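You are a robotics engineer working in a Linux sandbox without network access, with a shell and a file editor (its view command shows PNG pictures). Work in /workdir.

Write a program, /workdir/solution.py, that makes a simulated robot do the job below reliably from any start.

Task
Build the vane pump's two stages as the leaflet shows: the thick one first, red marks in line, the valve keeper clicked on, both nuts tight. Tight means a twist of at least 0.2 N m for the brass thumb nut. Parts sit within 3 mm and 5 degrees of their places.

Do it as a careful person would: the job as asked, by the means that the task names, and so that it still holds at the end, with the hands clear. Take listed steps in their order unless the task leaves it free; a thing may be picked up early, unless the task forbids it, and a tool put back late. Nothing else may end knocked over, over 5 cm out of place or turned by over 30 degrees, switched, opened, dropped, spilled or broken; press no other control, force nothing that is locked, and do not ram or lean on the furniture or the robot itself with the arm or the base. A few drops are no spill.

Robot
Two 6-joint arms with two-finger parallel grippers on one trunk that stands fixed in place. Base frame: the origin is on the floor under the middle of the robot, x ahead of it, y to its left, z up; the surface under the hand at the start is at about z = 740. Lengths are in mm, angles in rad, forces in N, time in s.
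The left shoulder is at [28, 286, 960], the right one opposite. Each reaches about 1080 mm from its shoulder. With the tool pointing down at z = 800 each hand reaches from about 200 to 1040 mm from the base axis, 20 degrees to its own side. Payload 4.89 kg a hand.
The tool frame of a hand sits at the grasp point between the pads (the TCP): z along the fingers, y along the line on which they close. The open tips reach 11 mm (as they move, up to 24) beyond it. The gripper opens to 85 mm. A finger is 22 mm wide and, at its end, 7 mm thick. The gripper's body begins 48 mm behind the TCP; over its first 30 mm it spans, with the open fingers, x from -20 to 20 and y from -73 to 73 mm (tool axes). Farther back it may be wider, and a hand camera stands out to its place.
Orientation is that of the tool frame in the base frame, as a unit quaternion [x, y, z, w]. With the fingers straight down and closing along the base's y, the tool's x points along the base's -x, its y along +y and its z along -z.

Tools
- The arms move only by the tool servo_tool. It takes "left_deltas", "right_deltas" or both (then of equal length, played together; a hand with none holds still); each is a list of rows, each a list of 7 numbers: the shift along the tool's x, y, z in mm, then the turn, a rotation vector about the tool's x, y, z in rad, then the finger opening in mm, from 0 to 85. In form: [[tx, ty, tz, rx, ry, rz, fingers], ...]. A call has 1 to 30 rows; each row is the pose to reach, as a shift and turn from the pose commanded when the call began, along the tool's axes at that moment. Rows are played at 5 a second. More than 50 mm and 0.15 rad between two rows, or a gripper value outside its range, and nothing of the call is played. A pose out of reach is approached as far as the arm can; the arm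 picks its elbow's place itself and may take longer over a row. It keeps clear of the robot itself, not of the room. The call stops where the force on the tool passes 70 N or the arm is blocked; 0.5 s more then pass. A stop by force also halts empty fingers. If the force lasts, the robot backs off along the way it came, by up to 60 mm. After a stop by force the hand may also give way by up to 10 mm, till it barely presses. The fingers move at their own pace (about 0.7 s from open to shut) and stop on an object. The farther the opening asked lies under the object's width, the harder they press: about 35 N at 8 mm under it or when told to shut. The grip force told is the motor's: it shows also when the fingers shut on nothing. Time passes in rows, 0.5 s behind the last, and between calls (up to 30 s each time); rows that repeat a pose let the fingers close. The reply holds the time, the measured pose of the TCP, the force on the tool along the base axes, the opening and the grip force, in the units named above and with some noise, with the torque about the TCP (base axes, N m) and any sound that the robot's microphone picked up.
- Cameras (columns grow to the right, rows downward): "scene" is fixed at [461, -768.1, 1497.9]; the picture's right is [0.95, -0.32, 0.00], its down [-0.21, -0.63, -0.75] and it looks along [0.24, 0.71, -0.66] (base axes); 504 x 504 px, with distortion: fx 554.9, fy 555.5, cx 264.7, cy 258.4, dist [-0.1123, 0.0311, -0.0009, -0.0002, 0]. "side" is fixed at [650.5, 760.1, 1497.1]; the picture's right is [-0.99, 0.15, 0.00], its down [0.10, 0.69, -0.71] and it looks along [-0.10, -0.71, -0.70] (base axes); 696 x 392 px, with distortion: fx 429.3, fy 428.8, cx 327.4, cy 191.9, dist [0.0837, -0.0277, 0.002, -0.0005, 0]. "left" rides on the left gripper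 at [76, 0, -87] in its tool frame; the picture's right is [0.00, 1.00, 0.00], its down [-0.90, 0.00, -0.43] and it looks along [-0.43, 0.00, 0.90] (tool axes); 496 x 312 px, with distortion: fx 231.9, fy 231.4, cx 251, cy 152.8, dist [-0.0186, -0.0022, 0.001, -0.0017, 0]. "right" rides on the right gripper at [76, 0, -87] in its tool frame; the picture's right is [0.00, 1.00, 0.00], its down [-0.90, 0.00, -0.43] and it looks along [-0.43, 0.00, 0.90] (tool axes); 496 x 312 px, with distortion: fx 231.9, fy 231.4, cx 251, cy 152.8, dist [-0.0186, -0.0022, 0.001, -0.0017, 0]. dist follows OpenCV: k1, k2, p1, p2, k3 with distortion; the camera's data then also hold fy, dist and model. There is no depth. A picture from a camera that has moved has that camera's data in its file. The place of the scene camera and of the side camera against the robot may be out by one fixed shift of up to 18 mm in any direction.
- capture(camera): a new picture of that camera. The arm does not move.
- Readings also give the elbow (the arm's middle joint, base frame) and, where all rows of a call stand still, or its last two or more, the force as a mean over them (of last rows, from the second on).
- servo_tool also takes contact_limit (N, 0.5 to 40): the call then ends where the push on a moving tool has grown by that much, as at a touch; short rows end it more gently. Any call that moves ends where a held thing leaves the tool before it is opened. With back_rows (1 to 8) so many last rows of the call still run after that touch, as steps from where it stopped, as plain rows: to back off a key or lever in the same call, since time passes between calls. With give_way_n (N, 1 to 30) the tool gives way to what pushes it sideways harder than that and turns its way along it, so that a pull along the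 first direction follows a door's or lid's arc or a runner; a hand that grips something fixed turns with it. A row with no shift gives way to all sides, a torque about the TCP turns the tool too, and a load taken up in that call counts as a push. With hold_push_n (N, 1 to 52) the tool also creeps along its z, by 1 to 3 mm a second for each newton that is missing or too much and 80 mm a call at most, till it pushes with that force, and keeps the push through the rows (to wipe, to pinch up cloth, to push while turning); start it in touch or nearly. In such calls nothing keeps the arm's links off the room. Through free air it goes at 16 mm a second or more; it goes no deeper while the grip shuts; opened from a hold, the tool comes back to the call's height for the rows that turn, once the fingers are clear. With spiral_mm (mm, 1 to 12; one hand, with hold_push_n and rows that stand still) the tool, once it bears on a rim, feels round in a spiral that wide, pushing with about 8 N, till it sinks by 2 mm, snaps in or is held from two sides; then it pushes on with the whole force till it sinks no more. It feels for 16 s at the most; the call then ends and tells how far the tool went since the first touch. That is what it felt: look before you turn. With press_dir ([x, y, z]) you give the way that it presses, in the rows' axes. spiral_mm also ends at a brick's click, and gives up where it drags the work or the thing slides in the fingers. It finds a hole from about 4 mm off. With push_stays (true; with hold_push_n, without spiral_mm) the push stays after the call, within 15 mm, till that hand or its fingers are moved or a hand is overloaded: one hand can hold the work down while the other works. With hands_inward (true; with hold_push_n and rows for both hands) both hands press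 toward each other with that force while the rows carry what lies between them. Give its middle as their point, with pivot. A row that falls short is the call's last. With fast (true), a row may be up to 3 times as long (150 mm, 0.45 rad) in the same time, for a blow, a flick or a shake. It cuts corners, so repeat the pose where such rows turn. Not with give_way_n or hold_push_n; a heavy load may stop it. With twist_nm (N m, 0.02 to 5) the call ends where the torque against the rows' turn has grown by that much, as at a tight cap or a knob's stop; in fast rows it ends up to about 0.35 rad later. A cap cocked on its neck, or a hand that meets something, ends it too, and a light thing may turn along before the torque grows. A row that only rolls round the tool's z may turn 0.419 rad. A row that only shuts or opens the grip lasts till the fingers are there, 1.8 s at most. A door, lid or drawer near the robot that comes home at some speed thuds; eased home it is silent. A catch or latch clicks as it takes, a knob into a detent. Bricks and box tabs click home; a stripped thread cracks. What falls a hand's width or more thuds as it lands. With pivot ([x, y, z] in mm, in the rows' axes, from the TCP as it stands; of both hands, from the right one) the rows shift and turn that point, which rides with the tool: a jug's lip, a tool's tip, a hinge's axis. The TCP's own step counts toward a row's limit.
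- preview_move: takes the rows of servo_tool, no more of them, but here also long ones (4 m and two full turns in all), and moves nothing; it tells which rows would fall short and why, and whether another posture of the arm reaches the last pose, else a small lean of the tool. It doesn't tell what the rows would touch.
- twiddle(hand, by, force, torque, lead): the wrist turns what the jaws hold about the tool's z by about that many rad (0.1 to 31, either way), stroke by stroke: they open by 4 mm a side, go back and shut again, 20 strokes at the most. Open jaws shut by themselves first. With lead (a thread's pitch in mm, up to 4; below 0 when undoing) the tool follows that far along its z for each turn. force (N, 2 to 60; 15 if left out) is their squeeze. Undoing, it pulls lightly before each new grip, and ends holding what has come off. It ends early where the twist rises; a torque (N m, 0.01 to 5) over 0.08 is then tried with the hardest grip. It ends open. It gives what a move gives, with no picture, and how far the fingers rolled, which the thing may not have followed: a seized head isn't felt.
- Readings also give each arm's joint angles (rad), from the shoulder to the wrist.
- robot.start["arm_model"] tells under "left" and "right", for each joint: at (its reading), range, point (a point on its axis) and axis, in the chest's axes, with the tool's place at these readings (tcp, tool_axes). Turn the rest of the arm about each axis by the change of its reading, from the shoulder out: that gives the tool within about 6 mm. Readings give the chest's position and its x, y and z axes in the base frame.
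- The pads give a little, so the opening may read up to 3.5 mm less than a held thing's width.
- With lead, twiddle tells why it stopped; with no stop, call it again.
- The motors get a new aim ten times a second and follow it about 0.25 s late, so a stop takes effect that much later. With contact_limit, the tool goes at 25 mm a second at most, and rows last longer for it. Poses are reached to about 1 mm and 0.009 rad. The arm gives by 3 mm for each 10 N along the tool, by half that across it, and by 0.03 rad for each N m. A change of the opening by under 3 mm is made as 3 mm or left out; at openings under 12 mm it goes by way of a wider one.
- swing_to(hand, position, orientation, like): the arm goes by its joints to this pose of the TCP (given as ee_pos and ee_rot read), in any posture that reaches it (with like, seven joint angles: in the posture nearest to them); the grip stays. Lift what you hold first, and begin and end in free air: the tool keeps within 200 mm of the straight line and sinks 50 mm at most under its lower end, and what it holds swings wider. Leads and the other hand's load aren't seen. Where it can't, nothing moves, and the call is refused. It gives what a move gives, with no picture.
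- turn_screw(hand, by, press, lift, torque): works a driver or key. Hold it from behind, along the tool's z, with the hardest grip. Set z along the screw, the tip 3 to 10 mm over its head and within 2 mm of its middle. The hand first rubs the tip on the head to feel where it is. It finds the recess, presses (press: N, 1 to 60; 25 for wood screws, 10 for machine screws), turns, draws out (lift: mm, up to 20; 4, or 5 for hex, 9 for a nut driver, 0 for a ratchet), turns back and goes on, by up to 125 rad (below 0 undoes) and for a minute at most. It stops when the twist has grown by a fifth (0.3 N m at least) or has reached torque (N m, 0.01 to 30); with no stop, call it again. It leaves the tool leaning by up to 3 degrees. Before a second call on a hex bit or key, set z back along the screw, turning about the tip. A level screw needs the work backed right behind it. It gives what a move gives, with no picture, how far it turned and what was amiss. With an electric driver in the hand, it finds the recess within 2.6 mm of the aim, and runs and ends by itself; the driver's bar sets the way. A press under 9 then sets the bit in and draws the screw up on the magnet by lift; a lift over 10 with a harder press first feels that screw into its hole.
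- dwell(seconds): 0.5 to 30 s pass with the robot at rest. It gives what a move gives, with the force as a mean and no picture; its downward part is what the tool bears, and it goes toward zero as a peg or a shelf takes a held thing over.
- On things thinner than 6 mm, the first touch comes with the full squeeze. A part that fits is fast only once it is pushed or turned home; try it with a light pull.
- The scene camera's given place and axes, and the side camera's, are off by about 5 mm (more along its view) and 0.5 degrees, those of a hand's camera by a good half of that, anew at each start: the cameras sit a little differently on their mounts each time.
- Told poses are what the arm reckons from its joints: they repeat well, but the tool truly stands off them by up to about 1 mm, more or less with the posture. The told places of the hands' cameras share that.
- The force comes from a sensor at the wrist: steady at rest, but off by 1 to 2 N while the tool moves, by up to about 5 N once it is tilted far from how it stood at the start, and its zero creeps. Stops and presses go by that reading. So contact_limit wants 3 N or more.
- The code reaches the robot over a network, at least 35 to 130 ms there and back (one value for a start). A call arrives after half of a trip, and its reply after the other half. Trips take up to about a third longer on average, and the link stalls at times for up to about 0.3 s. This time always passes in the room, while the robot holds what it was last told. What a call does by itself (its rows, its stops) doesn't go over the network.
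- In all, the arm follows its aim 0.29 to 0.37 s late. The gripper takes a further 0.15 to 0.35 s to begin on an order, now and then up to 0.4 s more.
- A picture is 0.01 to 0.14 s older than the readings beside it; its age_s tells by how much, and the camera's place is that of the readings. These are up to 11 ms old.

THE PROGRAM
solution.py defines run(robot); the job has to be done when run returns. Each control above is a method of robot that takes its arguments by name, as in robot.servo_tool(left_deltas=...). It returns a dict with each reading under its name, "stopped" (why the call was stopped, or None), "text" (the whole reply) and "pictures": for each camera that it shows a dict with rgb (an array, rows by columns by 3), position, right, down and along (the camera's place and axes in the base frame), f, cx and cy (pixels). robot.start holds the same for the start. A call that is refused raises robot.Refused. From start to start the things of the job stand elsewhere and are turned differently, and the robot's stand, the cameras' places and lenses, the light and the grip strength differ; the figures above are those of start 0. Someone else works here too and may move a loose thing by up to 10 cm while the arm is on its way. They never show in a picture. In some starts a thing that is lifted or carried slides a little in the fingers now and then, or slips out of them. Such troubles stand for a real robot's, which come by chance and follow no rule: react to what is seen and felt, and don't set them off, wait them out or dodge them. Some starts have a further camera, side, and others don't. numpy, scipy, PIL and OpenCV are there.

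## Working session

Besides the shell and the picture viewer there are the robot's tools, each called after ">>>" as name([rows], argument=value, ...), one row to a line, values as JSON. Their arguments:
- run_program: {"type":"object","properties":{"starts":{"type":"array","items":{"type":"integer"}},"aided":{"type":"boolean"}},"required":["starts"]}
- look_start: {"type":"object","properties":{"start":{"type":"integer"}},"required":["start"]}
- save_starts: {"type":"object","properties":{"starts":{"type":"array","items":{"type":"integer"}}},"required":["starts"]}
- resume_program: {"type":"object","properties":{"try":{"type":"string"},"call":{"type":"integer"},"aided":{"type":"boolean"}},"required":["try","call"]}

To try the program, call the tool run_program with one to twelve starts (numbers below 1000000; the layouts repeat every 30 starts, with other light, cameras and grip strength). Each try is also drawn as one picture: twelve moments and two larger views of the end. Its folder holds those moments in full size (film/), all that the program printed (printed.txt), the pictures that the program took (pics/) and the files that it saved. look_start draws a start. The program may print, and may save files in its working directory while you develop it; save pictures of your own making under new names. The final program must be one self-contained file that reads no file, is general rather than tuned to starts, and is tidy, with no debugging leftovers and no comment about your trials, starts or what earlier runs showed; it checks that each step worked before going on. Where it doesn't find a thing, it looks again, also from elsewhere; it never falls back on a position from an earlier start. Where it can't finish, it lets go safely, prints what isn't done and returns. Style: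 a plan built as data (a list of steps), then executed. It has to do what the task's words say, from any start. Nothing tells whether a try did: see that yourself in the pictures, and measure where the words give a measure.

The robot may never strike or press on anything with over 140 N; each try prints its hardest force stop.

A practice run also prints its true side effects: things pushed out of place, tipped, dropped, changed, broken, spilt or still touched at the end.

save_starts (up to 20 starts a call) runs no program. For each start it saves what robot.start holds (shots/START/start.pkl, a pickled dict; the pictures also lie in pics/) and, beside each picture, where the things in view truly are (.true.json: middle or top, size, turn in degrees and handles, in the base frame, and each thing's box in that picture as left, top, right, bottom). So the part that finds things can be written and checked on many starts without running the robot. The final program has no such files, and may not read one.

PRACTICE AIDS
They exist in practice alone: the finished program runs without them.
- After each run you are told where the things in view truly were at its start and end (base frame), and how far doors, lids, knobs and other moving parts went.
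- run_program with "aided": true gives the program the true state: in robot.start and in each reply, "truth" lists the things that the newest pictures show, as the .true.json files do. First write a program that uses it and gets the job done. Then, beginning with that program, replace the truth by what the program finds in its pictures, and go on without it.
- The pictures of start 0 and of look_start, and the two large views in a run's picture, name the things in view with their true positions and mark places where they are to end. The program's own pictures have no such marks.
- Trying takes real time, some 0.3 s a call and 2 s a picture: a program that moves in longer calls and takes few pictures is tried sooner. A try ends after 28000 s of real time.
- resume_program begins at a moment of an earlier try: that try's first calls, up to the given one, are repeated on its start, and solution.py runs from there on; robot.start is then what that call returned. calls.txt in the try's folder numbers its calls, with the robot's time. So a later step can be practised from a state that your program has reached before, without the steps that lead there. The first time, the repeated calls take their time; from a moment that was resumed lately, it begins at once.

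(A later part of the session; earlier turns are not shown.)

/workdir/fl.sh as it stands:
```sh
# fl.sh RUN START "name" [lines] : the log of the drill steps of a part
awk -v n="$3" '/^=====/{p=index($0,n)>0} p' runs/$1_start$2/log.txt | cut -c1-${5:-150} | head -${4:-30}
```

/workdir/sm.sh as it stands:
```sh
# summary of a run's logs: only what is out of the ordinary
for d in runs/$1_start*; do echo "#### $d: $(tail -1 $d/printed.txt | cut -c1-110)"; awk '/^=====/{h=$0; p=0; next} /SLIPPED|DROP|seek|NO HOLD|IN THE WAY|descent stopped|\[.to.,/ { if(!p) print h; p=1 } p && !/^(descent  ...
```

>>> run_program(starts=[57,58,59,60,61,62,63,64,65,66,67,68])

```text
start 57: the program ran to its end; ended at 1434 s after 555 calls; force stops 0; side effects: none; picture: runs/048_start57/film.png
truly, at the start (base frame, mm): thick stator middle [675.0, 331.0, 753.0], turned -61.0 degrees; thick rotor middle [457.0, 443.0, 753.0], turned 168.0 degrees; long vane middle [428.0, -50.0, 761.0], turned -85.0 degrees; long vane middle [432.0, -90.0, 761.0], turned -85.0 degrees; thin stator middle [750.0, 453.0, 749.0], turned -39.0 degrees; thin rotor middle [472.0, 319.0, 749.0], turned 79.0 degrees; short vane middle [593.0, -47.0, 749.0], turned -63.0 degrees; short vane middle [657.0, -35.0, 749.0], turned 2.0 degrees; black middle plate middle [393.0, 41.0, 745.0], turned -164.0 degrees; silver end plate middle [569.0, 449.0, 755.0], turned 164.0 degrees; exhaust valve middle [721.0, -5.0, 745.0], turned 152.0 degrees; inlet strainer middle [586.0, -274.0, 755.0], turned 171.0 degrees; blue oil baffle middle [630.0, -191.0, 756.0], turned -72.0 degrees; spacer sleeve middle [458.0, -281.0, 753.0], turned -73.0 degrees; spacer sleeve middle [525.0, -229.0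, 753.0], turned -18.0 degrees; valve keeper middle [481.0, 128.0, 746.0], turned -78.0 degrees
truly, at the end (base frame, mm): thick stator middle [570.0, 120.0, 781.0], turned -89.0 degrees; thick rotor middle [574.0, 120.0, 781.0], turned 90.0 degrees; long vane middle [574.0, 105.0, 781.0], turned 92.0 degrees; long vane middle [574.0, 135.0, 781.0], turned 90.0 degrees; thin stator middle [570.0, 120.0, 813.0], turned -90.0 degrees; thin rotor middle [573.0, 120.0, 813.0], turned -90.0 degrees; short vane middle [574.0, 106.0, 813.0], turned 89.0 degrees; black middle plate middle [570.0, 121.0, 799.0], turned -89.0 degrees; silver end plate middle [570.0, 121.0, 837.0], turned -91.0 degrees; exhaust valve middle [554.0, 121.0, 839.0], turned -145.0 degrees; inlet strainer middle [570.0, 38.0, 765.0], turned -84.0 degrees; blue oil baffle middle [570.0, 119.0, 862.0], turned 90.0 degrees; spacer sleeve middle [570.0, 85.0, 847.0], turned -23.0 degrees; spacer sleeve middle [570.0, 155.0, 847.0], turned 71.0 degrees; valve keeper middle [554.0, 121.0, 851.0], turned -74.0 degrees; brass thumb nut middle [570.0, 156.0, 872.0], turned -2.0 degrees
The pump is built.

start 58: the program ran to its end; ended at 1481 s after 579 calls; force stops 0; side effects: none; picture: runs/048_start58/film.png
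truly, at the start (base frame, mm): thick stator middle [691.0, 203.0, 753.0], turned 146.0 degrees; thick rotor middle [599.0, 309.0, 753.0], turned -165.0 degrees; long vane middle [472.0, -229.0, 761.0], turned -89.0 degrees; long vane middle [473.0, -269.0, 761.0], turned -89.0 degrees; thin stator middle [496.0, 199.0, 749.0], turned -11.0 degrees; thin rotor middle [532.0, 354.0, 749.0], turned -21.0 degrees; short vane middle [559.0, -261.0, 749.0], turned -122.0 degrees; short vane middle [528.0, -204.0, 749.0], turned -91.0 degrees; black middle plate middle [479.0, -26.0, 745.0], turned 146.0 degrees; silver end plate middle [439.0, 319.0, 755.0], turned 177.0 degrees; exhaust valve middle [732.0, 86.0, 745.0], turned -111.0 degrees; inlet strainer middle [416.0, -248.0, 755.0], turned -22.0 degrees; blue oil baffle middle [646.0, -238.0, 756.0], turned -72.0 degrees; spacer sleeve middle [725.0, -64.0, 753.0], turned -147.0 degrees; spacer sleeve middle [641.0, -161.0, 753.0], turned 98.0 degrees; valve keeper middle [732.0, 17.0, 746.0], turned -59.0 degrees
truly, at the end (base frame, mm): thick stator middle [620.0, 20.0, 781.0], turned -90.0 degrees; thick rotor middle [623.0, 20.0, 781.0], turned 90.0 degrees; long vane middle [624.0, 5.0, 781.0], turned 90.0 degrees; long vane middle [624.0, 35.0, 781.0], turned 88.0 degrees; thin stator middle [621.0, 20.0, 813.0], turned -90.0 degrees; thin rotor middle [624.0, 20.0, 813.0], turned -88.0 degrees; short vane middle [624.0, 35.0, 813.0], turned -91.0 degrees; short vane middle [624.0, 5.0, 813.0], turned 90.0 degrees; black middle plate middle [619.0, 20.0, 799.0], turned -90.0 degrees; silver end plate middle [619.0, 20.0, 837.0], turned -90.0 degrees; exhaust valve middle [604.0, 20.0, 839.0], turned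 -136.0 degrees; inlet strainer middle [620.0, -62.0, 765.0], turned 96.0 degrees; blue oil baffle middle [620.0, 20.0, 862.0], turned 90.0 degrees; spacer sleeve middle [620.0, 57.0, 847.0], turned -148.0 degrees; spacer sleeve middle [619.0, -16.0, 847.0], turned 158.0 degrees; valve keeper middle [603.0, 20.0, 851.0], turned 2.0 degrees
The pump is built.

start 59: the program ran to its end; ended at 1518 s after 602 calls; force stops 0; side effects: none; picture: runs/048_start59/film.png
truly, at the start (base frame, mm): thick stator middle [712.0, 276.0, 753.0], turned -103.0 degrees; thick rotor middle [531.0, 234.0, 753.0], turned 7.0 degrees; long vane middle [517.0, -15.0, 761.0], turned -107.0 degrees; long vane middle [505.0, -53.0, 761.0], turned -107.0 degrees; thin stator middle [785.0, 153.0, 749.0], turned -102.0 degrees; thin rotor middle [455.0, 171.0, 749.0], turned -22.0 degrees; short vane middle [529.0, 152.0, 749.0], turned 85.0 degrees; short vane middle [593.0, -198.0, 749.0], turned -32.0 degrees; black middle plate middle [510.0, 327.0, 745.0], turned -107.0 degrees; silver end plate middle [522.0, 463.0, 755.0], turned -26.0 degrees; exhaust valve middle [623.0, -297.0, 745.0], turned 46.0 degrees; inlet strainer middle [668.0, -335.0, 755.0], turned -20.0 degrees; blue oil baffle middle [686.0, -171.0, 756.0], turned -50.0 degrees; spacer sleeve middle [761.0, -195.0, 753.0], turned -73.0 degrees; spacer sleeve middle [499.0, -230.0, 753.0], turned 82.0 degrees; valve keeper middle [538.0, 61.0, 746.0], turned -63.0 degrees
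truly, at the end (base frame, mm): thick stator middle [670.0, 120.0, 781.0], turned -90.0 degrees; thick rotor middle [673.0, 120.0, 781.0], turned -90.0 degrees; long vane middle [674.0, 134.0, 781.0], turned -91.0 degrees; long vane middle [673.0, 105.0, 781.0], turned -92.0 degrees; thin stator middle [670.0, 120.0, 813.0], turned -90.0 degrees; thin rotor middle [673.0, 120.0, 813.0], turned -90.0 degrees; short vane middle [673.0, 105.0, 813.0], turned -90.0 degrees; black middle plate middle [670.0, 120.0, 799.0], turned -90.0 degrees; silver end plate middle [670.0, 120.0, 837.0], turned -90.0 degrees; exhaust valve middle [654.0, 120.0, 839.0], turned 168.0 degrees; inlet strainer middle [669.0, 38.0, 765.0], turned 61.0 degrees; blue oil baffle middle [671.0, 120.0, 862.0], turned 90.0 degrees; spacer sleeve middle [670.0, 156.0, 847.0], turned -42.0 degrees; spacer sleeve middle [670.0, 84.0, 847.0], turned 142.0 degrees; valve keeper middle [654.0, 120.0, 851.0], turned -60.0 degrees; brass thumb nut middle [670.0, 156.0, 872.0], turned 159.0 degrees
The pump is built.

start 60: the program ran to its end; ended at 1631 s after 674 calls; force stops 0; side effects: none; picture: runs/048_start60/film.png
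truly, at the start (base frame, mm): thick stator middle [794.0, 77.0, 753.0], turned 89.0 degrees; thick rotor middle [742.0, 375.0, 753.0], turned -115.0 degrees; long vane middle [483.0, -172.0, 761.0], turned -73.0 degrees; long vane middle [495.0, -210.0, 761.0], turned -73.0 degrees; thin stator middle [489.0, 97.0, 749.0], turned 104.0 degrees; thin rotor middle [610.0, 193.0, 749.0], turned -106.0 degrees; short vane middle [609.0, -363.0, 749.0], turned -20.0 degrees; short vane middle [676.0, -195.0, 749.0], turned 0.0 degrees; black middle plate middle [712.0, 251.0, 745.0], turned 8.0 degrees; silver end plate middle [527.0, 326.0, 755.0], turned 4.0 degrees; exhaust valve middle [487.0, 0.0, 745.0], turned 132.0 degrees; inlet strainer middle [808.0, -395.0, 755.0], turned 89.0 degrees; blue oil baffle middle [753.0, -270.0, 756.0], turned -108.0 degrees; spacer sleeve middle [578.0, 56.0, 753.0], turned -20.0 degrees; spacer sleeve middle [666.0, -376.0, 753.0], turned 99.0 degrees; valve keeper middle [610.0, -221.0, 746.0], turned 62.0 degrees
truly, at the end (base frame, mm): thick stator middle [671.0, 20.0, 781.0], turned -90.0 degrees; thick rotor middle [673.0, 20.0, 781.0], turned 90.0 degrees; long vane middle [673.0, 5.0, 781.0], turned 89.0 degrees; long vane middle [674.0, 34.0, 781.0], turned 90.0 degrees; thin stator middle [670.0, 19.0, 813.0], turned -90.0 degrees; thin rotor middle [674.0, 20.0, 813.0], turned 90.0 degrees; short vane middle [674.0, 34.0, 813.0], turned 90.0 degrees; short vane middle [673.0, 5.0, 813.0], turned 90.0 degrees; black middle plate middle [670.0, 21.0, 799.0], turned -90.0 degrees; silver end plate middle [669.0, 20.0, 837.0], turned -90.0 degrees; exhaust valve middle [653.0, 20.0, 839.0], turned 101.0 degrees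; inlet strainer middle [670.0, -63.0, 765.0], turned 169.0 degrees; blue oil baffle middle [670.0, 19.0, 862.0], turned 90.0 degrees; spacer sleeve middle [670.0, 56.0, 847.0], turned -22.0 degrees; spacer sleeve middle [670.0, -16.0, 847.0], turned 159.0 degrees; valve keeper middle [653.0, 20.0, 851.0], turned 92.0 degrees
The pump is built.

start 61: the program ran to its end; ended at 1562 s after 619 calls; force stops 0; side effects: none; picture: runs/048_start61/film.png
truly, at the start (base frame, mm): thick stator middle [521.0, 80.0, 753.0], turned -138.0 degrees; thick rotor middle [670.0, 363.0, 753.0], turned -107.0 degrees; long vane middle [586.0, -237.0, 761.0], turned -98.0 degrees; long vane middle [580.0, -277.0, 761.0], turned -98.0 degrees; thin stator middle [791.0, 375.0, 749.0], turned -9.0 degrees; thin rotor middle [807.0, 120.0, 749.0], turned -11.0 degrees; short vane middle [586.0, -429.0, 749.0], turned -133.0 degrees; short vane middle [640.0, -98.0, 759.0], turned 170.0 degrees; black middle plate middle [565.0, 301.0, 745.0], turned -105.0 degrees; silver end plate middle [743.0, 207.0, 755.0], turned -163.0 degrees; exhaust valve middle [813.0, -156.0, 745.0], turned 43.0 degrees; inlet strainer middle [656.0, -243.0, 755.0], turned -133.0 degrees; blue oil baffle middle [745.0, -244.0, 756.0], turned -84.0 degrees; spacer sleeve middle [754.0, -111.0, 753.0], turned -63.0 degrees; spacer sleeve middle [489.0, -16.0, 753.0], turned 29.0 degrees; valve keeper middle [671.0, -165.0, 746.0], turned 98.0 degrees
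truly, at the end (base frame, mm): thick stator middle [671.0, 20.0, 781.0], turned -90.0 degrees; thick rotor middle [674.0, 20.0, 781.0], turned 89.0 degrees; long vane middle [674.0, 5.0, 781.0], turned 90.0 degrees; long vane middle [674.0, 35.0, 781.0], turned 89.0 degrees; thin stator middle [670.0, 19.0, 813.0], turned -90.0 degrees; thin rotor middle [674.0, 20.0, 813.0], turned -90.0 degrees; short vane middle [673.0, 34.0, 813.0], turned -89.0 degrees; short vane middle [673.0, 5.0, 813.0], turned -90.0 degrees; black middle plate middle [671.0, 20.0, 799.0], turned -90.0 degrees; silver end plate middle [669.0, 20.0, 837.0], turned -90.0 degrees; exhaust valve middle [653.0, 19.0, 839.0], turned 130.0 degrees; inlet strainer middle [670.0, -63.0, 765.0], turned -44.0 degrees; blue oil baffle middle [671.0, 19.0, 862.0], turned 90.0 degrees; spacer sleeve middle [669.0, -16.0, 847.0], turned -69.0 degrees; spacer sleeve middle [669.0, 56.0, 847.0], turned 26.0 degrees; valve keeper middle [653.0, 20.0, 851.0], turned 127.0 degrees
The pump is built.

start 62: the program ran to its end; ended at 2806 s after 1392 calls; force stops 0; side effects: none; picture: runs/048_start62/film.png
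truly, at the start (base frame, mm): thick stator middle [723.0, 300.0, 753.0], turned -45.0 degrees; thick rotor middle [619.0, 172.0, 753.0], turned -92.0 degrees; long vane middle [592.0, 8.0, 761.0], turned -108.0 degrees; long vane middle [579.0, -30.0, 761.0], turned -108.0 degrees; thin stator middle [556.0, 448.0, 749.0], turned -164.0 degrees; thin rotor middle [909.0, 398.0, 749.0], turned 112.0 degrees; short vane middle [547.0, 109.0, 749.0], turned 21.0 degrees; short vane middle [831.0, -79.0, 749.0], turned -31.0 degrees; black middle plate middle [563.0, 311.0, 745.0], turned -57.0 degrees; silver end plate middle [682.0, 474.0, 755.0], turned -162.0 degrees; exhaust valve middle [615.0, 116.0, 745.0], turned -155.0 degrees; inlet strainer middle [829.0, 8.0, 755.0], turned -97.0 degrees; blue oil baffle middle [787.0, -175.0, 756.0], turned -74.0 degrees; spacer sleeve middle [541.0, 203.0, 753.0], turned 118.0 degrees; spacer sleeve middle [754.0, -70.0, 753.0], turned -104.0 degrees; valve keeper middle [719.0, -274.0, 746.0], turned -105.0 degrees
truly, at the end (base frame, mm): thick stator middle [721.0, 120.0, 781.0], turned -90.0 degrees; thick rotor middle [724.0, 120.0, 781.0], turned 90.0 degrees; long vane middle [723.0, 134.0, 781.0], turned -90.0 degrees; long vane middle [723.0, 105.0, 781.0], turned -90.0 degrees; thin stator middle [721.0, 120.0, 813.0], turned -90.0 degrees; thin rotor middle [723.0, 120.0, 813.0], turned 91.0 degrees; black middle plate middle [720.0, 120.0, 799.0], turned -90.0 degrees; silver end plate middle [720.0, 119.0, 837.0], turned -90.0 degrees; exhaust valve middle [704.0, 119.0, 839.0], turned 143.0 degrees; inlet strainer middle [819.0, -58.0, 750.0], turned 85.0 degrees; blue oil baffle middle [877.0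, 39.0, 742.0], turned 85.0 degrees; spacer sleeve middle [719.0, 156.0, 847.0], turned 88.0 degrees; spacer sleeve middle [719.0, 84.0, 847.0], turned -69.0 degrees; valve keeper middle [704.0, 119.0, 851.0], turned -75.0 degrees; brass thumb nut middle [888.0, -196.0, 748.0], turned 4.0 degrees; brass thumb nut middle [694.0, -143.0, 748.0], turned 99.0 degrees
Stopped (Stuck): the oil baffle did not go in. Not fitted: oil baffle, thumb nut, thumb nut, inlet strainer.

start 63: the program ran to its end; ended at 1381 s after 553 calls; force stops 0; side effects: none; picture: runs/048_start63/film.png
truly, at the start (base frame, mm): thick stator middle [558.0, 277.0, 753.0], turned -138.0 degrees; thick rotor middle [462.0, 152.0, 753.0], turned 92.0 degrees; long vane middle [530.0, -133.0, 761.0], turned -90.0 degrees; long vane middle [530.0, -173.0, 761.0], turned -90.0 degrees; thin stator middle [589.0, 413.0, 749.0], turned -156.0 degrees; thin rotor middle [509.0, 1.0, 749.0], turned 61.0 degrees; short vane middle [488.0, -64.0, 749.0], turned 4.0 degrees; short vane middle [618.0, -370.0, 749.0], turned -169.0 degrees; black middle plate middle [434.0, 311.0, 745.0], turned 153.0 degrees; silver end plate middle [756.0, 341.0, 755.0], turned 159.0 degrees; exhaust valve middle [655.0, -269.0, 745.0], turned 172.0 degrees; inlet strainer middle [588.0, -98.0, 755.0], turned 42.0 degrees; blue oil baffle middle [658.0, -153.0, 756.0], turned -81.0 degrees; spacer sleeve middle [403.0, 23.0, 753.0], turned -25.0 degrees; spacer sleeve middle [717.0, -53.0, 753.0], turned -87.0 degrees; valve keeper middle [571.0, -358.0, 746.0], turned 42.0 degrees
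truly, at the end (base frame, mm): thick stator middle [620.0, 71.0, 781.0], turned -89.0 degrees; thick rotor middle [624.0, 70.0, 781.0], turned -90.0 degrees; long vane middle [623.0, 84.0, 781.0], turned 90.0 degrees; long vane middle [623.0, 56.0, 781.0], turned 90.0 degrees; thin stator middle [621.0, 70.0, 813.0], turned -90.0 degrees; thin rotor middle [623.0, 70.0, 813.0], turned 89.0 degrees; short vane middle [622.0, 56.0, 813.0], turned 89.0 degrees; black middle plate middle [621.0, 70.0, 799.0], turned -90.0 degrees; silver end plate middle [620.0, 71.0, 837.0], turned -90.0 degrees; exhaust valve middle [604.0, 70.0, 839.0], turned -97.0 degrees; inlet strainer middle [620.0, -12.0, 765.0], turned 132.0 degrees; blue oil baffle middle [620.0, 70.0, 862.0], turned 90.0 degrees; spacer sleeve middle [619.0, 35.0, 847.0], turned 6.0 degrees; spacer sleeve middle [619.0, 106.0, 847.0], turned -87.0 degrees; brass thumb nut middle [620.0, 34.0, 872.0], turned 130.0 degrees; brass thumb nut middle [620.0, 106.0, 872.0], turned 21.0 degrees
The pump is built.

start 64: the program ran to its end; ended at 1437 s after 555 calls; force stops 0; side effects: none; picture: runs/048_start64/film.png
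truly, at the start (base frame, mm): thick stator middle [459.0, 198.0, 753.0], turned -168.0 degrees; thick rotor middle [751.0, 367.0, 753.0], turned 79.0 degrees; long vane middle [589.0, -149.0, 761.0], turned -114.0 degrees; long vane middle [573.0, -186.0, 761.0], turned -114.0 degrees; thin stator middle [550.0, 430.0, 749.0], turned 33.0 degrees; thin rotor middle [429.0, 325.0, 749.0], turned 172.0 degrees; short vane middle [495.0, 34.0, 749.0], turned -110.0 degrees; short vane middle [647.0, -64.0, 749.0], turned -71.0 degrees; black middle plate middle [602.0, 300.0, 745.0], turned -91.0 degrees; silver end plate middle [801.0, 465.0, 755.0], turned -117.0 degrees; exhaust valve middle [693.0, -57.0, 745.0], turned 72.0 degrees; inlet strainer middle [541.0, -12.0, 755.0], turned 57.0 degrees; blue oil baffle middle [696.0, -140.0, 756.0], turned -83.0 degrees; spacer sleeve middle [416.0, -22.0, 753.0], turned -98.0 degrees; spacer sleeve middle [714.0, 33.0, 753.0], turned 2.0 degrees; valve keeper middle [806.0, -270.0, 746.0], turned -27.0 degrees
truly, at the end (base frame, mm): thick stator middle [620.0, 120.0, 781.0], turned -90.0 degrees; thick rotor middle [624.0, 120.0, 781.0], turned -90.0 degrees; long vane middle [623.0, 105.0, 781.0], turned -90.0 degrees; long vane middle [623.0, 135.0, 781.0], turned -90.0 degrees; thin stator middle [621.0, 120.0, 813.0], turned -90.0 degrees; thin rotor middle [624.0, 120.0, 813.0], turned 90.0 degrees; short vane middle [624.0, 134.0, 813.0], turned -90.0 degrees; short vane middle [624.0, 105.0, 813.0], turned 90.0 degrees; black middle plate middle [620.0, 120.0, 799.0], turned -90.0 degrees; silver end plate middle [619.0, 120.0, 837.0], turned -90.0 degrees; exhaust valve middle [603.0, 119.0, 839.0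], turned -168.0 degrees; inlet strainer middle [620.0, 38.0, 765.0], turned 147.0 degrees; blue oil baffle middle [620.0, 119.0, 862.0], turned 90.0 degrees; spacer sleeve middle [619.0, 84.0, 847.0], turned -68.0 degrees; spacer sleeve middle [620.0, 156.0, 847.0], turned 2.0 degrees; valve keeper middle [603.0, 120.0, 851.0], turned 3.0 degrees
The pump is built.

start 65: the program ran to its end; ended at 2012 s after 807 calls; force stops 0; side effects: none; picture: runs/048_start65/film.png
truly, at the start (base frame, mm): thick stator middle [675.0, 96.0, 753.0], turned -25.0 degrees; thick rotor middle [632.0, 361.0, 753.0], turned 23.0 degrees; long vane middle [420.0, -153.0, 761.0], turned -99.0 degrees; long vane middle [414.0, -193.0, 761.0], turned -99.0 degrees; thin stator middle [529.0, 202.0, 749.0], turned -36.0 degrees; thin rotor middle [436.0, 395.0, 749.0], turned -89.0 degrees; short vane middle [713.0, -249.0, 749.0], turned 28.0 degrees; short vane middle [405.0, -82.0, 749.0], turned -37.0 degrees; black middle plate middle [401.0, 145.0, 745.0], turned 84.0 degrees; silver end plate middle [437.0, 314.0, 755.0], turned 180.0 degrees; exhaust valve middle [664.0, -143.0, 745.0], turned -22.0 degrees; inlet strainer middle [462.0, -418.0, 755.0], turned -2.0 degrees; blue oil baffle middle [639.0, -254.0, 756.0], turned -62.0 degrees; spacer sleeve middle [463.0, -72.0, 753.0], turned -118.0 degrees; spacer sleeve middle [717.0, 5.0, 753.0], turned 149.0 degrees; valve keeper middle [709.0, -55.0, 746.0], turned -142.0 degrees
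truly, at the end (base frame, mm): thick stator middle [570.0, 20.0, 781.0], turned -90.0 degrees; thick rotor middle [573.0, 20.0, 781.0], turned -90.0 degrees; long vane middle [573.0, 35.0, 781.0], turned 91.0 degrees; long vane middle [573.0, 6.0, 781.0], turned 90.0 degrees; thin stator middle [571.0, 20.0, 813.0], turned -90.0 degrees; thin rotor middle [574.0, 20.0, 813.0], turned 90.0 degrees; short vane middle [574.0, 35.0, 813.0], turned 90.0 degrees; short vane middle [573.0, 6.0, 813.0], turned 87.0 degrees; black middle plate middle [570.0, 20.0, 799.0], turned -90.0 degrees; silver end plate middle [569.0, 20.0, 837.0], turned -90.0 degrees; exhaust valve middle [553.0, 20.0, 839.0], turned 94.0 degrees; inlet strainer middle [570.0, -62.0, 765.0], turned 120.0 degrees; blue oil baffle middle [570.0, 19.0, 862.0], turned 90.0 degrees; spacer sleeve middle [570.0, -16.0, 847.0], turned -88.0 degrees; spacer sleeve middle [570.0, 56.0, 847.0], turned 157.0 degrees; valve keeper middle [553.0, 20.0, 851.0], turned -143.0 degrees
The pump is built.

start 66: the program ran to its end; ended at 1430 s after 559 calls; force stops 0; side effects: none; picture: runs/048_start66/film.png
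truly, at the start (base frame, mm): thick stator middle [693.0, 217.0, 753.0], turned -34.0 degrees; thick rotor middle [773.0, 34.0, 753.0], turned 130.0 degrees; long vane middle [493.0, -151.0, 761.0], turned -104.0 degrees; long vane middle [483.0, -190.0, 761.0], turned -104.0 degrees; thin stator middle [591.0, 263.0, 749.0], turned -89.0 degrees; thin rotor middle [756.0, 393.0, 749.0], turned -163.0 degrees; short vane middle [538.0, 2.0, 749.0], turned 87.0 degrees; short vane middle [574.0, -29.0, 759.0], turned -97.0 degrees; black middle plate middle [477.0, 147.0, 745.0], turned -34.0 degrees; silver end plate middle [568.0, 401.0, 755.0], turned 20.0 degrees; exhaust valve middle [404.0, -143.0, 745.0], turned 136.0 degrees; inlet strainer middle [442.0, -64.0, 755.0], turned -12.0 degrees; blue oil baffle middle [699.0, -199.0, 756.0], turned -102.0 degrees; spacer sleeve middle [664.0, -324.0, 753.0], turned 169.0 degrees; spacer sleeve middle [534.0, 63.0, 753.0], turned -81.0 degrees; valve keeper middle [562.0, -336.0, 746.0], turned -163.0 degrees
truly, at the end (base frame, mm): thick stator middle [620.0, 71.0, 781.0], turned -90.0 degrees; thick rotor middle [623.0, 70.0, 781.0], turned 90.0 degrees; long vane middle [623.0, 84.0, 781.0], turned 90.0 degrees; long vane middle [624.0, 56.0, 781.0], turned 89.0 degrees; thin stator middle [620.0, 70.0, 813.0], turned -90.0 degrees; thin rotor middle [623.0, 70.0, 813.0], turned 91.0 degrees; black middle plate middle [620.0, 70.0, 799.0], turned -90.0 degrees; silver end plate middle [619.0, 70.0, 837.0], turned -90.0 degrees; exhaust valve middle [603.0, 70.0, 839.0], turned -100.0 degrees; inlet strainer middle [620.0, -12.0, 765.0], turned 81.0 degrees; blue oil baffle middle [621.0, 70.0, 862.0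], turned 90.0 degrees; spacer sleeve middle [619.0, 106.0, 847.0], turned -159.0 degrees; spacer sleeve middle [619.0, 34.0, 847.0], turned -81.0 degrees; valve keeper middle [603.0, 70.0, 851.0], turned -102.0 degrees; brass thumb nut middle [620.0, 106.0, 872.0], turned 172.0 degrees; brass thumb nut middle [620.0, 34.0, 872.0], turned 163.0 degrees
The pump is built.

start 67: the program ran to its end; ended at 1728 s after 705 calls; force stops 0; side effects: none; picture: runs/048_start67/film.png
truly, at the start (base frame, mm): thick stator middle [735.0, 333.0, 753.0], turned 172.0 degrees; thick rotor middle [801.0, 140.0, 753.0], turned -170.0 degrees; long vane middle [514.0, -149.0, 761.0], turned -90.0 degrees; long vane middle [514.0, -189.0, 761.0], turned -90.0 degrees; thin stator middle [526.0, 56.0, 749.0], turned 152.0 degrees; thin rotor middle [694.0, 224.0, 749.0], turned -140.0 degrees; short vane middle [582.0, -40.0, 749.0], turned 128.0 degrees; short vane middle [477.0, -23.0, 749.0], turned 49.0 degrees; black middle plate middle [523.0, 197.0, 745.0], turned 98.0 degrees; silver end plate middle [514.0, 352.0, 755.0], turned 19.0 degrees; exhaust valve middle [605.0, 196.0, 745.0], turned 149.0 degrees; inlet strainer middle [570.0, -310.0, 755.0], turned -56.0 degrees; blue oil baffle middle [668.0, -264.0, 756.0], turned -57.0 degrees; spacer sleeve middle [445.0, -2.0, 753.0], turned 84.0 degrees; spacer sleeve middle [799.0, -27.0, 753.0], turned -119.0 degrees; valve keeper middle [509.0, -327.0, 746.0], turned -93.0 degrees
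truly, at the end (base frame, mm): thick stator middle [670.0, 21.0, 781.0], turned -90.0 degrees; thick rotor middle [673.0, 20.0, 781.0], turned 92.0 degrees; long vane middle [673.0, 34.0, 781.0], turned 91.0 degrees; long vane middle [674.0, 5.0, 781.0], turned 90.0 degrees; thin stator middle [669.0, 20.0, 813.0], turned -90.0 degrees; thin rotor middle [674.0, 20.0, 813.0], turned 90.0 degrees; short vane middle [674.0, 35.0, 813.0], turned -90.0 degrees; black middle plate middle [670.0, 20.0, 799.0], turned -90.0 degrees; silver end plate middle [669.0, 20.0, 837.0], turned -90.0 degrees; exhaust valve middle [653.0, 21.0, 839.0], turned 55.0 degrees; inlet strainer middle [670.0, -62.0, 765.0], turned 60.0 degrees; blue oil baffle middle [670.0, 20.0, 862.0], turned 90.0 degrees; spacer sleeve middle [670.0, 55.0, 847.0], turned 56.0 degrees; spacer sleeve middle [670.0, -16.0, 847.0], turned -113.0 degrees; valve keeper middle [653.0, 20.0, 851.0], turned -3.0 degrees; brass thumb nut middle [670.0, 56.0, 872.0], turned 32.0 degrees
The pump is built.

start 68: the program ran to its end; ended at 1441 s after 561 calls; force stops 0; side effects: none; picture: runs/048_start68/film.png
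truly, at the start (base frame, mm): thick stator middle [537.0, 132.0, 753.0], turned 93.0 degrees; thick rotor middle [778.0, 18.0, 753.0], turned 63.0 degrees; long vane middle [532.0, -182.0, 761.0], turned -85.0 degrees; long vane middle [535.0, -222.0, 761.0], turned -85.0 degrees; thin stator middle [765.0, 204.0, 749.0], turned 114.0 degrees; thin rotor middle [487.0, 244.0, 749.0], turned -47.0 degrees; short vane middle [591.0, -186.0, 749.0], turned 55.0 degrees; short vane middle [600.0, -148.0, 749.0], turned -42.0 degrees; black middle plate middle [498.0, 6.0, 745.0], turned -89.0 degrees; silver end plate middle [604.0, 326.0, 755.0], turned -44.0 degrees; exhaust valve middle [651.0, -418.0, 745.0], turned -3.0 degrees; inlet strainer middle [622.0, -321.0, 755.0], turned 34.0 degrees; blue oil baffle middle [769.0, -278.0, 756.0], turned -103.0 degrees; spacer sleeve middle [576.0, -27.0, 753.0], turned -82.0 degrees; spacer sleeve middle [659.0, -198.0, 753.0], turned 50.0 degrees; valve keeper middle [444.0, 88.0, 746.0], turned -77.0 degrees
truly, at the end (base frame, mm): thick stator middle [670.0, 20.0, 781.0], turned -90.0 degrees; thick rotor middle [674.0, 20.0, 781.0], turned -91.0 degrees; thin stator middle [670.0, 20.0, 813.0], turned -90.0 degrees; thin rotor middle [674.0, 21.0, 813.0], turned -89.0 degrees; short vane middle [674.0, 6.0, 813.0], turned 92.0 degrees; black middle plate middle [670.0, 20.0, 799.0], turned -90.0 degrees; silver end plate middle [669.0, 21.0, 837.0], turned -90.0 degrees; exhaust valve middle [653.0, 20.0, 839.0], turned 120.0 degrees; inlet strainer middle [670.0, -62.0, 765.0], turned 124.0 degrees; blue oil baffle middle [670.0, 19.0, 862.0], turned 90.0 degrees; spacer sleeve middle [670.0, 57.0, 847.0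], turned -81.0 degrees; spacer sleeve middle [670.0, -16.0, 847.0], turned 80.0 degrees; valve keeper middle [653.0, 21.0, 851.0], turned -108.0 degrees; brass thumb nut middle [670.0, -16.0, 872.0], turned 17.0 degrees; brass thumb nut middle [670.0, 56.0, 872.0], turned -178.0 degrees; blue vial middle [560.0, -500.0, 777.0], turned -90.0 degrees
The pump is built.
```

```bash
cd /workdir && sh sm.sh 048 170 14; echo; sh fl.sh 048 62 "oil baffle" 90 200
```

```text
#### runs/048_start57: The pump is built.
#### runs/048_start58: The pump is built.
#### runs/048_start59: The pump is built.
===== valve keeper call 346
seek False [[[481.7, 102.5, 745.7], 0.72, 0]] ['TRUE', []]
inspect valve keeper 0.69 0 [481.8, 102.4, 746.3] lead 0.13 
hold left 1.6 seat width 14 tool [-0.0, 0.0, 27.9] [0.0, 0.0, -1.0]
hover 0.66 [0.1, 0.0, 0.0]
placed 2 [0.4, -0.2, 1.1] 0.55 
#### runs/048_start60: The pump is built.
===== spacer sleeve call 426
seek False [[[594.8, -11.7, 753.4], 0.51, 0], [[706.1, 18.7, 763.0], 0.18, 0], [[697.6, 61.6, 781.0], 0.13, 0]] ['TRUE', []]
inspect spacer sleeve 0.56 0 [595.3, -11.9, 753.1] lead 0.4 
hold left 3.1 seat width 14 tool [-0.0, 0.0, 36.9] [0.0, 0.0, -1.0]
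hover 0.66 [0.3, -0.2, 0.0]
placed 2 [0.2, -0.3, 0.9] 0.5 
===== inlet strainer call 595
SLIPPED [767.3, -304.1, 838.7]
inspect inlet strainer 0.12 81 [798.8, -372.9, 761.7] lead 0.4 
seek False [[[796.7, -364.4, 755.2], 0.65, 0]] ['TRUE', []]
inspect inlet strainer 0.72 0 [796.7, -364.7, 755.5] lead 0.69 
hold right 7.1 seat width 22 tool [-4.9, 0.0, 49.3] [0.2, 0.0, -0.98]
hover 0.68 [-0.1, -0.2, 0.0]
placed 2 [-0.7, -0.8, 1.6] 0.75 
#### runs/048_start61: The pump is built.
===== middle plate call 165
SLIPPED [671.6, 19.0, 912.6]
placed 2 [1.5, 0.8, -3.8] 0.17 
placed 5 [0.2, 0.4, 0.8] 0.09 
inspect middle plate 0.02 90 [552.4, 319.6, 769.0] lead 0.01 
seek False [[[744.2, -14.4, 754.4], 0.34, 0]] ['TRUE', []]
inspect middle plate 0.65 11 [744.6, -14.5, 752.1] lead 0.52 
hold right 6.2 seat width 58 tool [0.0, -0.0, 21.7] [-0.0, 0.0, -1.0]
hover 0.7 [0.2, -0.1, 0.0]
placed 2 [0.5, -0.1, 0.2] 0.64 
#### runs/048_start62: Stopped (Stuck): the oil baffle did not go in. Not fitted: oil baffle, thumb nut, thumb nut, inlet strainer.
===== oil baffle call 455
SLIPPED [730.6, 66.3, 911.9]
inspect oil baffle 0.0 0 [785.5, -175.1, 755.9] lead 0.0 
seek False [[[877.7, 39.3, 741.8], 0.67, 0], [[869.6, 37.3, 756.0], 0.29, 0]] ['TRUE', []]
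inspect oil baffle 0.74 0 [878.0, 39.1, 742.3] lead 2.07 
hold none
IN THE WAY inlet strainer
inspect inlet strainer 0.8 0 [830.1, 7.9, 755.5] lead 0.64 
hover 0.82 [0.3, 0.2, 0.0]
SLIPPED [820.5, -52.8, 835.8]
inspect inlet strainer 0.07 171 [858.5, -7.7, 754.9] lead 0.03 
seek False [[[856.0, -9.4, 750.4], 0.28, 82]] ['TRUE', []]
inspect oil baffle 0.6 0 [877.9, 38.9, 742.3] lead 1.85 
hold none
#### runs/048_start63: The pump is built.
#### runs/048_start64: The pump is built.
#### runs/048_start65: The pump is built.
===== long vane call 110
SLIPPED [528.7, -45.2, 931.1]
inspect long vane 0.0 0 [418.1, -154.1, 760.7] lead 0.0 
seek False [[[482.7, -46.7, 742.7], 0.57, 90], [[475.2, -46.5, 752.6], 0.15, 0]] ['TRUE', []]
inspect long vane 0.54 0 [414.1, -193.2, 760.9] lead 0.13 
hold right 3.8 seat width 5 tool [2.3, -0.0, 41.9] [0.03, 0.0, -1.0]
hover 0.64 [-0.2, -0.6, 0.0]
slot [0.0, -0.5, 0.0] 0.4 ['TRUE', []]
placed 2 [-0.3, 0.6, 1.4] 0.45 
===== long vane call 192
hold right 3.0 ['to', [400.3, -10.7, 765.0], -1.0] width 12.0 tool [0.0, 25.3, 5.5] [-0.0, -0.93, 0.36]
hover 0.63 [-0.2, -0.3, 0.0]
down [0.2, 0.2, 0.5] [0.2, 0.1, 0.3] stopped in row 7 (right hand): the force on the tool changed by as much as was asked; the commanded pose now lies on the row's line, 
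inspect long vane 0.63 0 [402.9, -11.9, 752.7] lead 0.67 
#### runs/048_start66: The pump is built.
#### runs/048_start67: The pump is built.
===== thin rotor call 223
SLIPPED [686.7, 157.6, 871.6]
inspect thin rotor 0.13 90 [701.9, 202.2, 757.9] lead 0.09 
seek False [[[688.8, 170.3, 749.4], 0.65, 0], [[425.3, -274.0, 757.9], 0.17, 90], [[427.0, -581.5, 757.9], 0.13, 90]] ['TRUE', []]
inspect thin rotor 0.64 0 [689.2, 170.2, 749.0] lead 0.47 
hold left 2.8 seat width 35.5 tool [-0.0, 0.0, 32.5] [0.0, 0.0, -1.0]
hover 0.71 [0.2, -0.1, 0.0]
placed 2 [-0.0, 0.2, 0.9] 0.76 
===== spacer sleeve call 440
SLIPPED [557.5, -8.7, 893.8]
inspect spacer sleeve 0.39 77 [434.0, 4.1, 739.6] lead 0.26 
inspect spacer sleeve 0.64 0 [799.1, -27.0, 753.6] lead 0.56 
hold right 1.4 seat width 14 tool [-0.0, 0.0, 36.9] [0.0, 0.0, -1.0]
hover 0.72 [0.2, 0.0, 0.0]
#### runs/048_start68: The pump is built.

===== oil baffle call 455
inspect oil baffle 0.83 0 [788.0, -175.0, 756.0] lead 2.24 
hold right 3.5 seat width 44 tool [-0.0, 0.0, 21.9] [0.0, 0.0, -1.0]
hover 0.82 [-0.2, -0.9, 0.0]
descent [0.0, 0.0, -1.2] [-0.3, -0.2, 0.2]
grip 44.0 dz -1.2 28.2 [-0.4, -0.3, 0.4]
gauge [-0.3, 0.0, 0.0] [-0.0, -0.0, -0.1] 0.77 
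  ! 471 stopped in row 23 (right hand): the held thing left the tool; the commanded pose is now the measured one []
SLIPPED [730.6, 66.3, 911.9]
inspect oil baffle 0.0 0 [785.5, -175.1, 755.9] lead 0.0 
seek False [[[877.7, 39.3, 741.8], 0.67, 0], [[869.6, 37.3, 756.0], 0.29, 0]] ['TRUE', []]
inspect oil baffle 0.74 0 [878.0, 39.1, 742.3] lead 2.07 
hold none
IN THE WAY inlet strainer
inspect inlet strainer 0.8 0 [830.1, 7.9, 755.5] lead 0.64 
hover 0.82 [0.3, 0.2, 0.0]
descent [0.0, 0.0, 0.0] [-0.2, 0.1, 0.6]
grip 21.6 dz 0.0 32.9 [-0.1, 0.0, 0.7]
gauge [-0.9, -0.0, 1.0] [0.0, -0.1, 0.0] 0.65 
  ! 541 stopped in row 5 (right hand): the held thing left the tool; the commanded pose is now the measured one []
SLIPPED [820.5, -52.8, 835.8]
inspect inlet strainer 0.07 171 [858.5, -7.7, 754.9] lead 0.03 
seek False [[[856.0, -9.4, 750.4], 0.28, 82]] ['TRUE', []]
inspect oil baffle 0.6 0 [877.9, 38.9, 742.3] lead 1.85 
hold none
IN THE WAY inlet strainer
inspect inlet strainer 0.4 67 [857.3, -8.5, 752.5] lead 0.29 
hover 0.47 [-0.1, 0.2, 0.0]
descent [0.0, 0.0, 0.0] [-0.2, -0.5, 0.2]
grip 22.1 dz 0.0 32.9 [-0.2, -0.5, 0.3]
gauge [-0.5, 0.0, 1.5] [-0.0, -1.2, 0.1] 0.57 
down [0.0, 0.0, -3.0] [0.2, -0.7, 2.6] None
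inspect oil baffle 0.76 0 [878.0, 39.2, 742.3] lead 2.12 
hold none
NO HOLD
seek False [[[869.4, 37.4, 756.0], 0.3, 0]] ['TRUE', []]
inspect oil baffle 0.79 0 [878.1, 39.4, 742.2] lead 2.1 
hold none
NO HOLD
seek False [[[869.0, 37.5, 756.0], 0.3, 0]] ['TRUE', []]
inspect oil baffle 0.79 0 [878.2, 39.7, 742.2] lead 2.09 
hold none
NO HOLD
seek False [[[869.3, 37.5, 756.0], 0.3, 0]] ['TRUE', []]
inspect oil baffle 0.78 0 [878.1, 39.6, 742.0] lead 2.09 
hold none
NO HOLD
seek False [[[869.4, 37.7, 756.0], 0.3, 0]] ['TRUE', []]
inspect oil baffle 0.79 0 [878.3, 39.5, 742.4] lead 2.1 
hold none
NO HOLD
seek False [[[869.1, 37.5, 756.0], 0.3, 0]] ['TRUE', []]
inspect oil baffle 0.79 0 [878.3, 39.7, 741.9] lead 2.1 
hold none
NO HOLD
seek False [[[869.1, 37.6, 756.0], 0.3, 0]] ['TRUE', []]
inspect oil baffle 0.79 0 [878.1, 39.5, 742.1] lead 2.1 
hold none
NO HOLD
seek False [[[869.0, 37.6, 756.0], 0.29, 0]] ['TRUE', []]
inspect oil baffle 0.79 0 [878.0, 39.5, 742.3] lead 2.1 
hold none
NO HOLD
seek False [[[869.5, 37.2, 756.0], 0.29, 0]] ['TRUE', []]
inspect oil baffle 0.8 0 [878.1, 39.5, 742.2] lead 2.11 
hold none
NO HOLD
seek False [[[869.3, 37.7, 756.0], 0.28, 0]] ['TRUE', []]
inspect oil baffle 0.79 0 [878.2, 39.7, 742.2] lead 2.1 
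hold none
NO HOLD
seek False [[[869.4, 37.3, 756.0], 0.3, 0]] ['TRUE', []]
inspect oil baffle 0.79 0 [878.2, 39.6, 742.0] lead 2.09 
hold none
NO HOLD
seek False [[[869.3, 37.2, 756.0], 0.29, 0]] ['TRUE', []]
inspect oil baffle 0.79 0 [878.1, 39.5, 742.2] lead 2.1 
hold none
NO HOLD
seek False [[[869.2, 37.7, 756.0], 0.29, 0]] ['TRUE', []]
inspect oil baffle 0.8 0 [878.2, 39.6, 742.0] lead 2.11 
hold none
NO HOLD
seek False [[[869.4, 37.5, 755.9], 0.29, 0]] ['TRUE', []]
inspect oil baffle 0.78 0 [878.0, 39.4, 742.5] lead 2.08 
hold none
NO HOLD
seek False [[[869.1, 37.1, 756.0], 0.29, 0]] ['TRUE', []]
inspect oil baffle 0.79 0 [877.9, 39.6, 742.0] lead 2.09 
hold none
```

View /workdir/runs/048_start62/film.png

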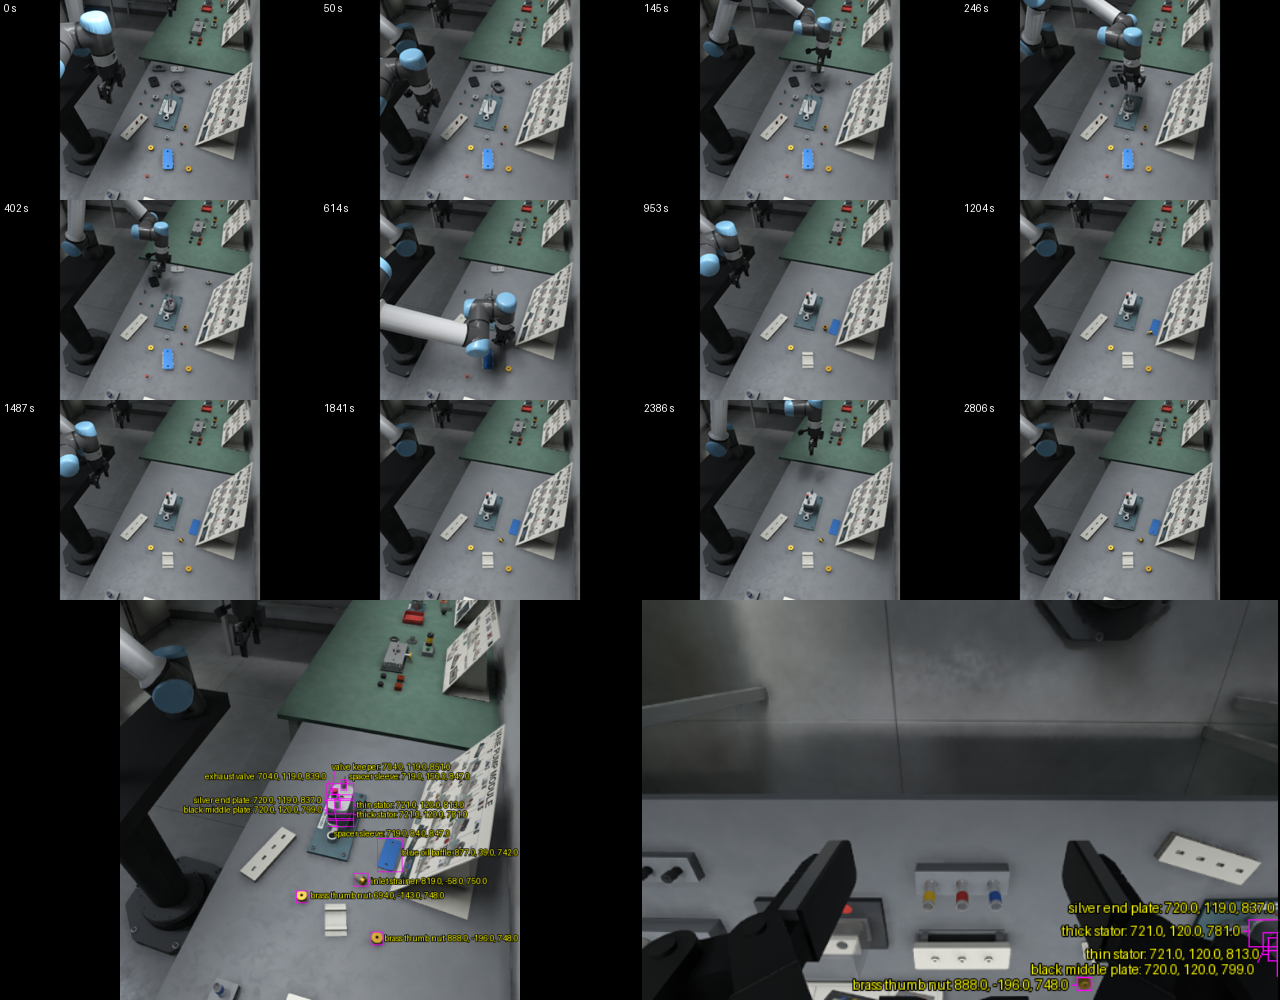

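```bash
cd /workdir && cat src/dev_rec.py; cat film.py; cat replay.py; ls runs/048_start62 | head; cat src/50_plan.py | sed -n 20,60p
```

```text
# ---- development recorder
import pickle as _pickle


class _Rec:
    def __init__(self, robot):
        self._r, self.start, self.Refused, self.n = robot, robot.start, robot.Refused, 0
        self._f = open("rec.pkl", "wb")
        self._put("start", {}, robot.start)

    def _put(self, name, kw, reply):
        r = dict(reply)
        r["pictures"] = {k: dict(p, rgb=cv2.imencode(".png", p["rgb"])[1]) for k, p in reply.get("pictures", {}).items()}
        _pickle.dump((name, kw, r), self._f)
        self._f.flush()

    def note(self, label, **kw):
        _pickle.dump(("note", dict(kw, label=label), {}), self._f)

    def __getattr__(self, name):
        fn = getattr(self._r, name)

        def call(**kw):
            reply = fn(**kw)
            self.n += 1
            if 'truth' in reply: _last['truth'] = reply['truth']
            if name == 'servo_tool' and ((reply['stopped'] and 'contact_limit' not in kw and 'hold_push_n' not in kw) or 'heard' in reply['text']): log('  !', self.n, reply['stopped'], [l for l in reply['text'].split('\n') if l.startswith('heard')])
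            self._put(name, kw, reply)
            return reply
        return call


_run = run


def run(robot):
    _run(_Rec(robot))


_logf = open("log.txt", "w")


def log(*a):
    def nice(x):
        if isinstance(x, np.ndarray): return np.round(x, 1).tolist()
        if isinstance(x, (list, tuple)): return [nice(y) for y in x]
        return float(x) if isinstance(x, np.floating) else x
    print(*[nice(x) for x in a], file=_logf, flush=True)


def tilt_of(body):
    return round(float(np.degrees(np.arccos(np.clip(body.pose[2, 2], -1, 1)))))


def truth_all(kind):
    return "TRUE", [(t["centre"], t["tilt"]) for t in _last.get("truth") or [] if kind.name in t["name"]]


def heard(hand):
    return [l for l in hand.reply["text"].split("\n") if l.startswith("heard")]


def truth_of(hand, kind, body):
    r = _last.get("truth") or []
    r = [t for t in r if kind.name.split()[-1] in t["name"]]
    if not r:
        return ""
    mid = carry(body.pose, [0, 0, kind.shape.height / 2])
    t = min(r, key=lambda t: norm(t["centre"] - mid))
    return f"TRUE {np.round(t['centre'] - mid, 1).tolist()} yaw {round(float(np.degrees(wrap(np.radians(t['yaw']) - yaw_of(body.pose)))))} tilt {t['tilt']}"


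_last = {}


def truth_stage(step):
    T = [t for t in _last.get("truth") or [] if ("vane" in t["name"] or "rotor" in t["name"]) and "block" not in t["name"] and abs(t["centre"][2] - 740 - (step.entry + step.seat[2]) / 2) < 3]
    return "TRUE", [int(t["yaw"] % 180 - 90) for t in sorted(T, key=lambda t: ("vane" in t["name"], t["centre"][1]))]


def told(hold):
    if hold.cost == np.inf:
        return ["hold none"]
    return ["hold", hold.hand.side, round(hold.cost, 1), "seat" if hold.to_seat else ("to", hold.end[:3, 3], round(hold.end[2, 2], 1)), "width", round(hold.width, 1), "tool", hold.tool[:3, 3], hold.tool[:3, 2].round(2).tolist()]


_read = Hand.read


def _reading(self, reply, aim=None):
    self.reply, self.force = reply, np.array(reply.get(f"{self.side}_mean force", reply[f"{self.side}_ft_force"]))
    return _read(self, reply, aim)


Hand.read = _reading
# film.py RUN lo hi [size] [scale] [cols]: the captures between two calls, around the noted part
import sys, numpy as np, solution as S, cv2, pickle, os
from dev import *
run=sys.argv[1]; lo,hi=int(sys.argv[2]),int(sys.argv[3]); size=int(sys.argv[4]) if len(sys.argv)>4 else 130; sc=float(sys.argv[5]) if len(sys.argv)>5 else 2; cols=int(sys.argv[6]) if len(sys.argv)>6 else 5
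job,V=views_of(run); ims=[]; note=None
for v in V:
    note=v.note or note
    if lo<=v.n<=hi and note and (len(sys.argv)<8 or note['label'] in sys.argv[7].split(',')):
        k=[k for k in S.KINDS if k.name==note['name']][0]
        b=[S.Body(k.shape,note['pose'] if 'pose' in note else v.tool@note['H'])] if 'pose' in note or 'H' in note else []
        im=overlay(v,b if os.environ.get('O') else [],size,sc,ctr=v.project(b[0].middle) if b else np.array([248,156]),gain=np.clip(120/np.median(v.rgb),1,2.5))
        cv2.putText(im,f"{v.n} {note['label']}",(2,12),0,.45,(255,255,0),1); ims.append(im)
save('film',grid(ims[:20],cols))
"""replay.py RUN file : feeds the recorded replies to a program and reports the first command that differs"""
import sys, runpy, numpy as np, os
from dev import load
R=[x for x in load(sys.argv[1]) if x[0]!='note']; src=os.path.abspath(sys.argv[2])
class Differs(BaseException): pass
class Robot:
    start=R[0][2]; k=0
    class Refused(Exception): pass
    def __getattr__(s,name):
        def call(**kw):
            Robot.k+=1; n,k0,r=R[Robot.k]
            same=n==name and kw.keys()==k0.keys() and all((kw[a]==k0[a]) if isinstance(k0[a],str) else np.shape(kw[a])==np.shape(k0[a]) and np.allclose(kw[a],k0[a],atol=0.02) for a in kw)
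            if not same: print('DIFFERS at',Robot.k,name,n,str(kw)[:200],str(k0)[:200]); raise Differs
            return r
        return call
os.makedirs('/tmp/rp',exist_ok=True); os.chdir('/tmp/rp')
try: runpy.run_path(src)['run'](Robot())
except Differs: pass
print('replayed',Robot.k,'of',len(R)-1)
calls.txt
film
film.png
log.txt
pics
printed.txt
rec.pkl
solution.py


class Step(NamedTuple):
    """A part, its seat in the pump's frame, the height where it meets its guide, and what finishes it.

    Let go, it slides down by drop into a bore where the fingers can't follow, or it stays short of its seat
    until the finish takes it home.
    """
    kind: Kind
    seat: tuple
    entry: float
    drop: float = 0.0
    short: float = 0.0
    finish: str = None


PLAN = [
    Step(THICK_STATOR, (0, 0, 28), STUD_TOP),
    Step(THICK_ROTOR, (0, SHAFT_Y, 28), SHAFT_TOP, drop=10.5),
    Step(LONG_VANE, (VANE_X, SHAFT_Y, 28), 54, drop=11),
    Step(LONG_VANE, (-VANE_X, SHAFT_Y, 28), 54, drop=11, finish="square"),
    Step(MIDDLE_PLATE, (0, 0, 54), STUD_TOP),
    Step(THIN_STATOR, (0, 0, 64), STUD_TOP),
    Step(THIN_ROTOR, (0, SHAFT_Y, 64), SHAFT_TOP, drop=10.5),
    Step(SHORT_VANE, (VANE_X, SHAFT_Y, 64), 82, drop=11),
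    Step(SHORT_VANE, (-VANE_X, SHAFT_Y, 64), 82, drop=11, finish="square"),
    Step(END_PLATE, (0, 0, 82), STUD_TOP),
    Step(VALVE, (0, PIN_Y, 94), 112),
    Step(KEEPER, (0, PIN_Y, 105), 112, short=2, finish="click"),
    Step(SLEEVE, (STUD, 0, 94), STUD_TOP),
    Step(SLEEVE, (-STUD, 0, 94), STUD_TOP),
    Step(BAFFLE, (0, 0, 120), STUD_TOP),
    Step(NUT, (STUD, 0, 124), STUD_TOP, short=6, finish="tighten"),
    Step(NUT, (-STUD, 0, 124), STUD_TOP, short=6, finish="tighten"),
    Step(STRAINER, (PORT_X, 0, 10), 30),
]
TIGHT, FIRM, PITCH = 0.3, 0.4, 1.0
```

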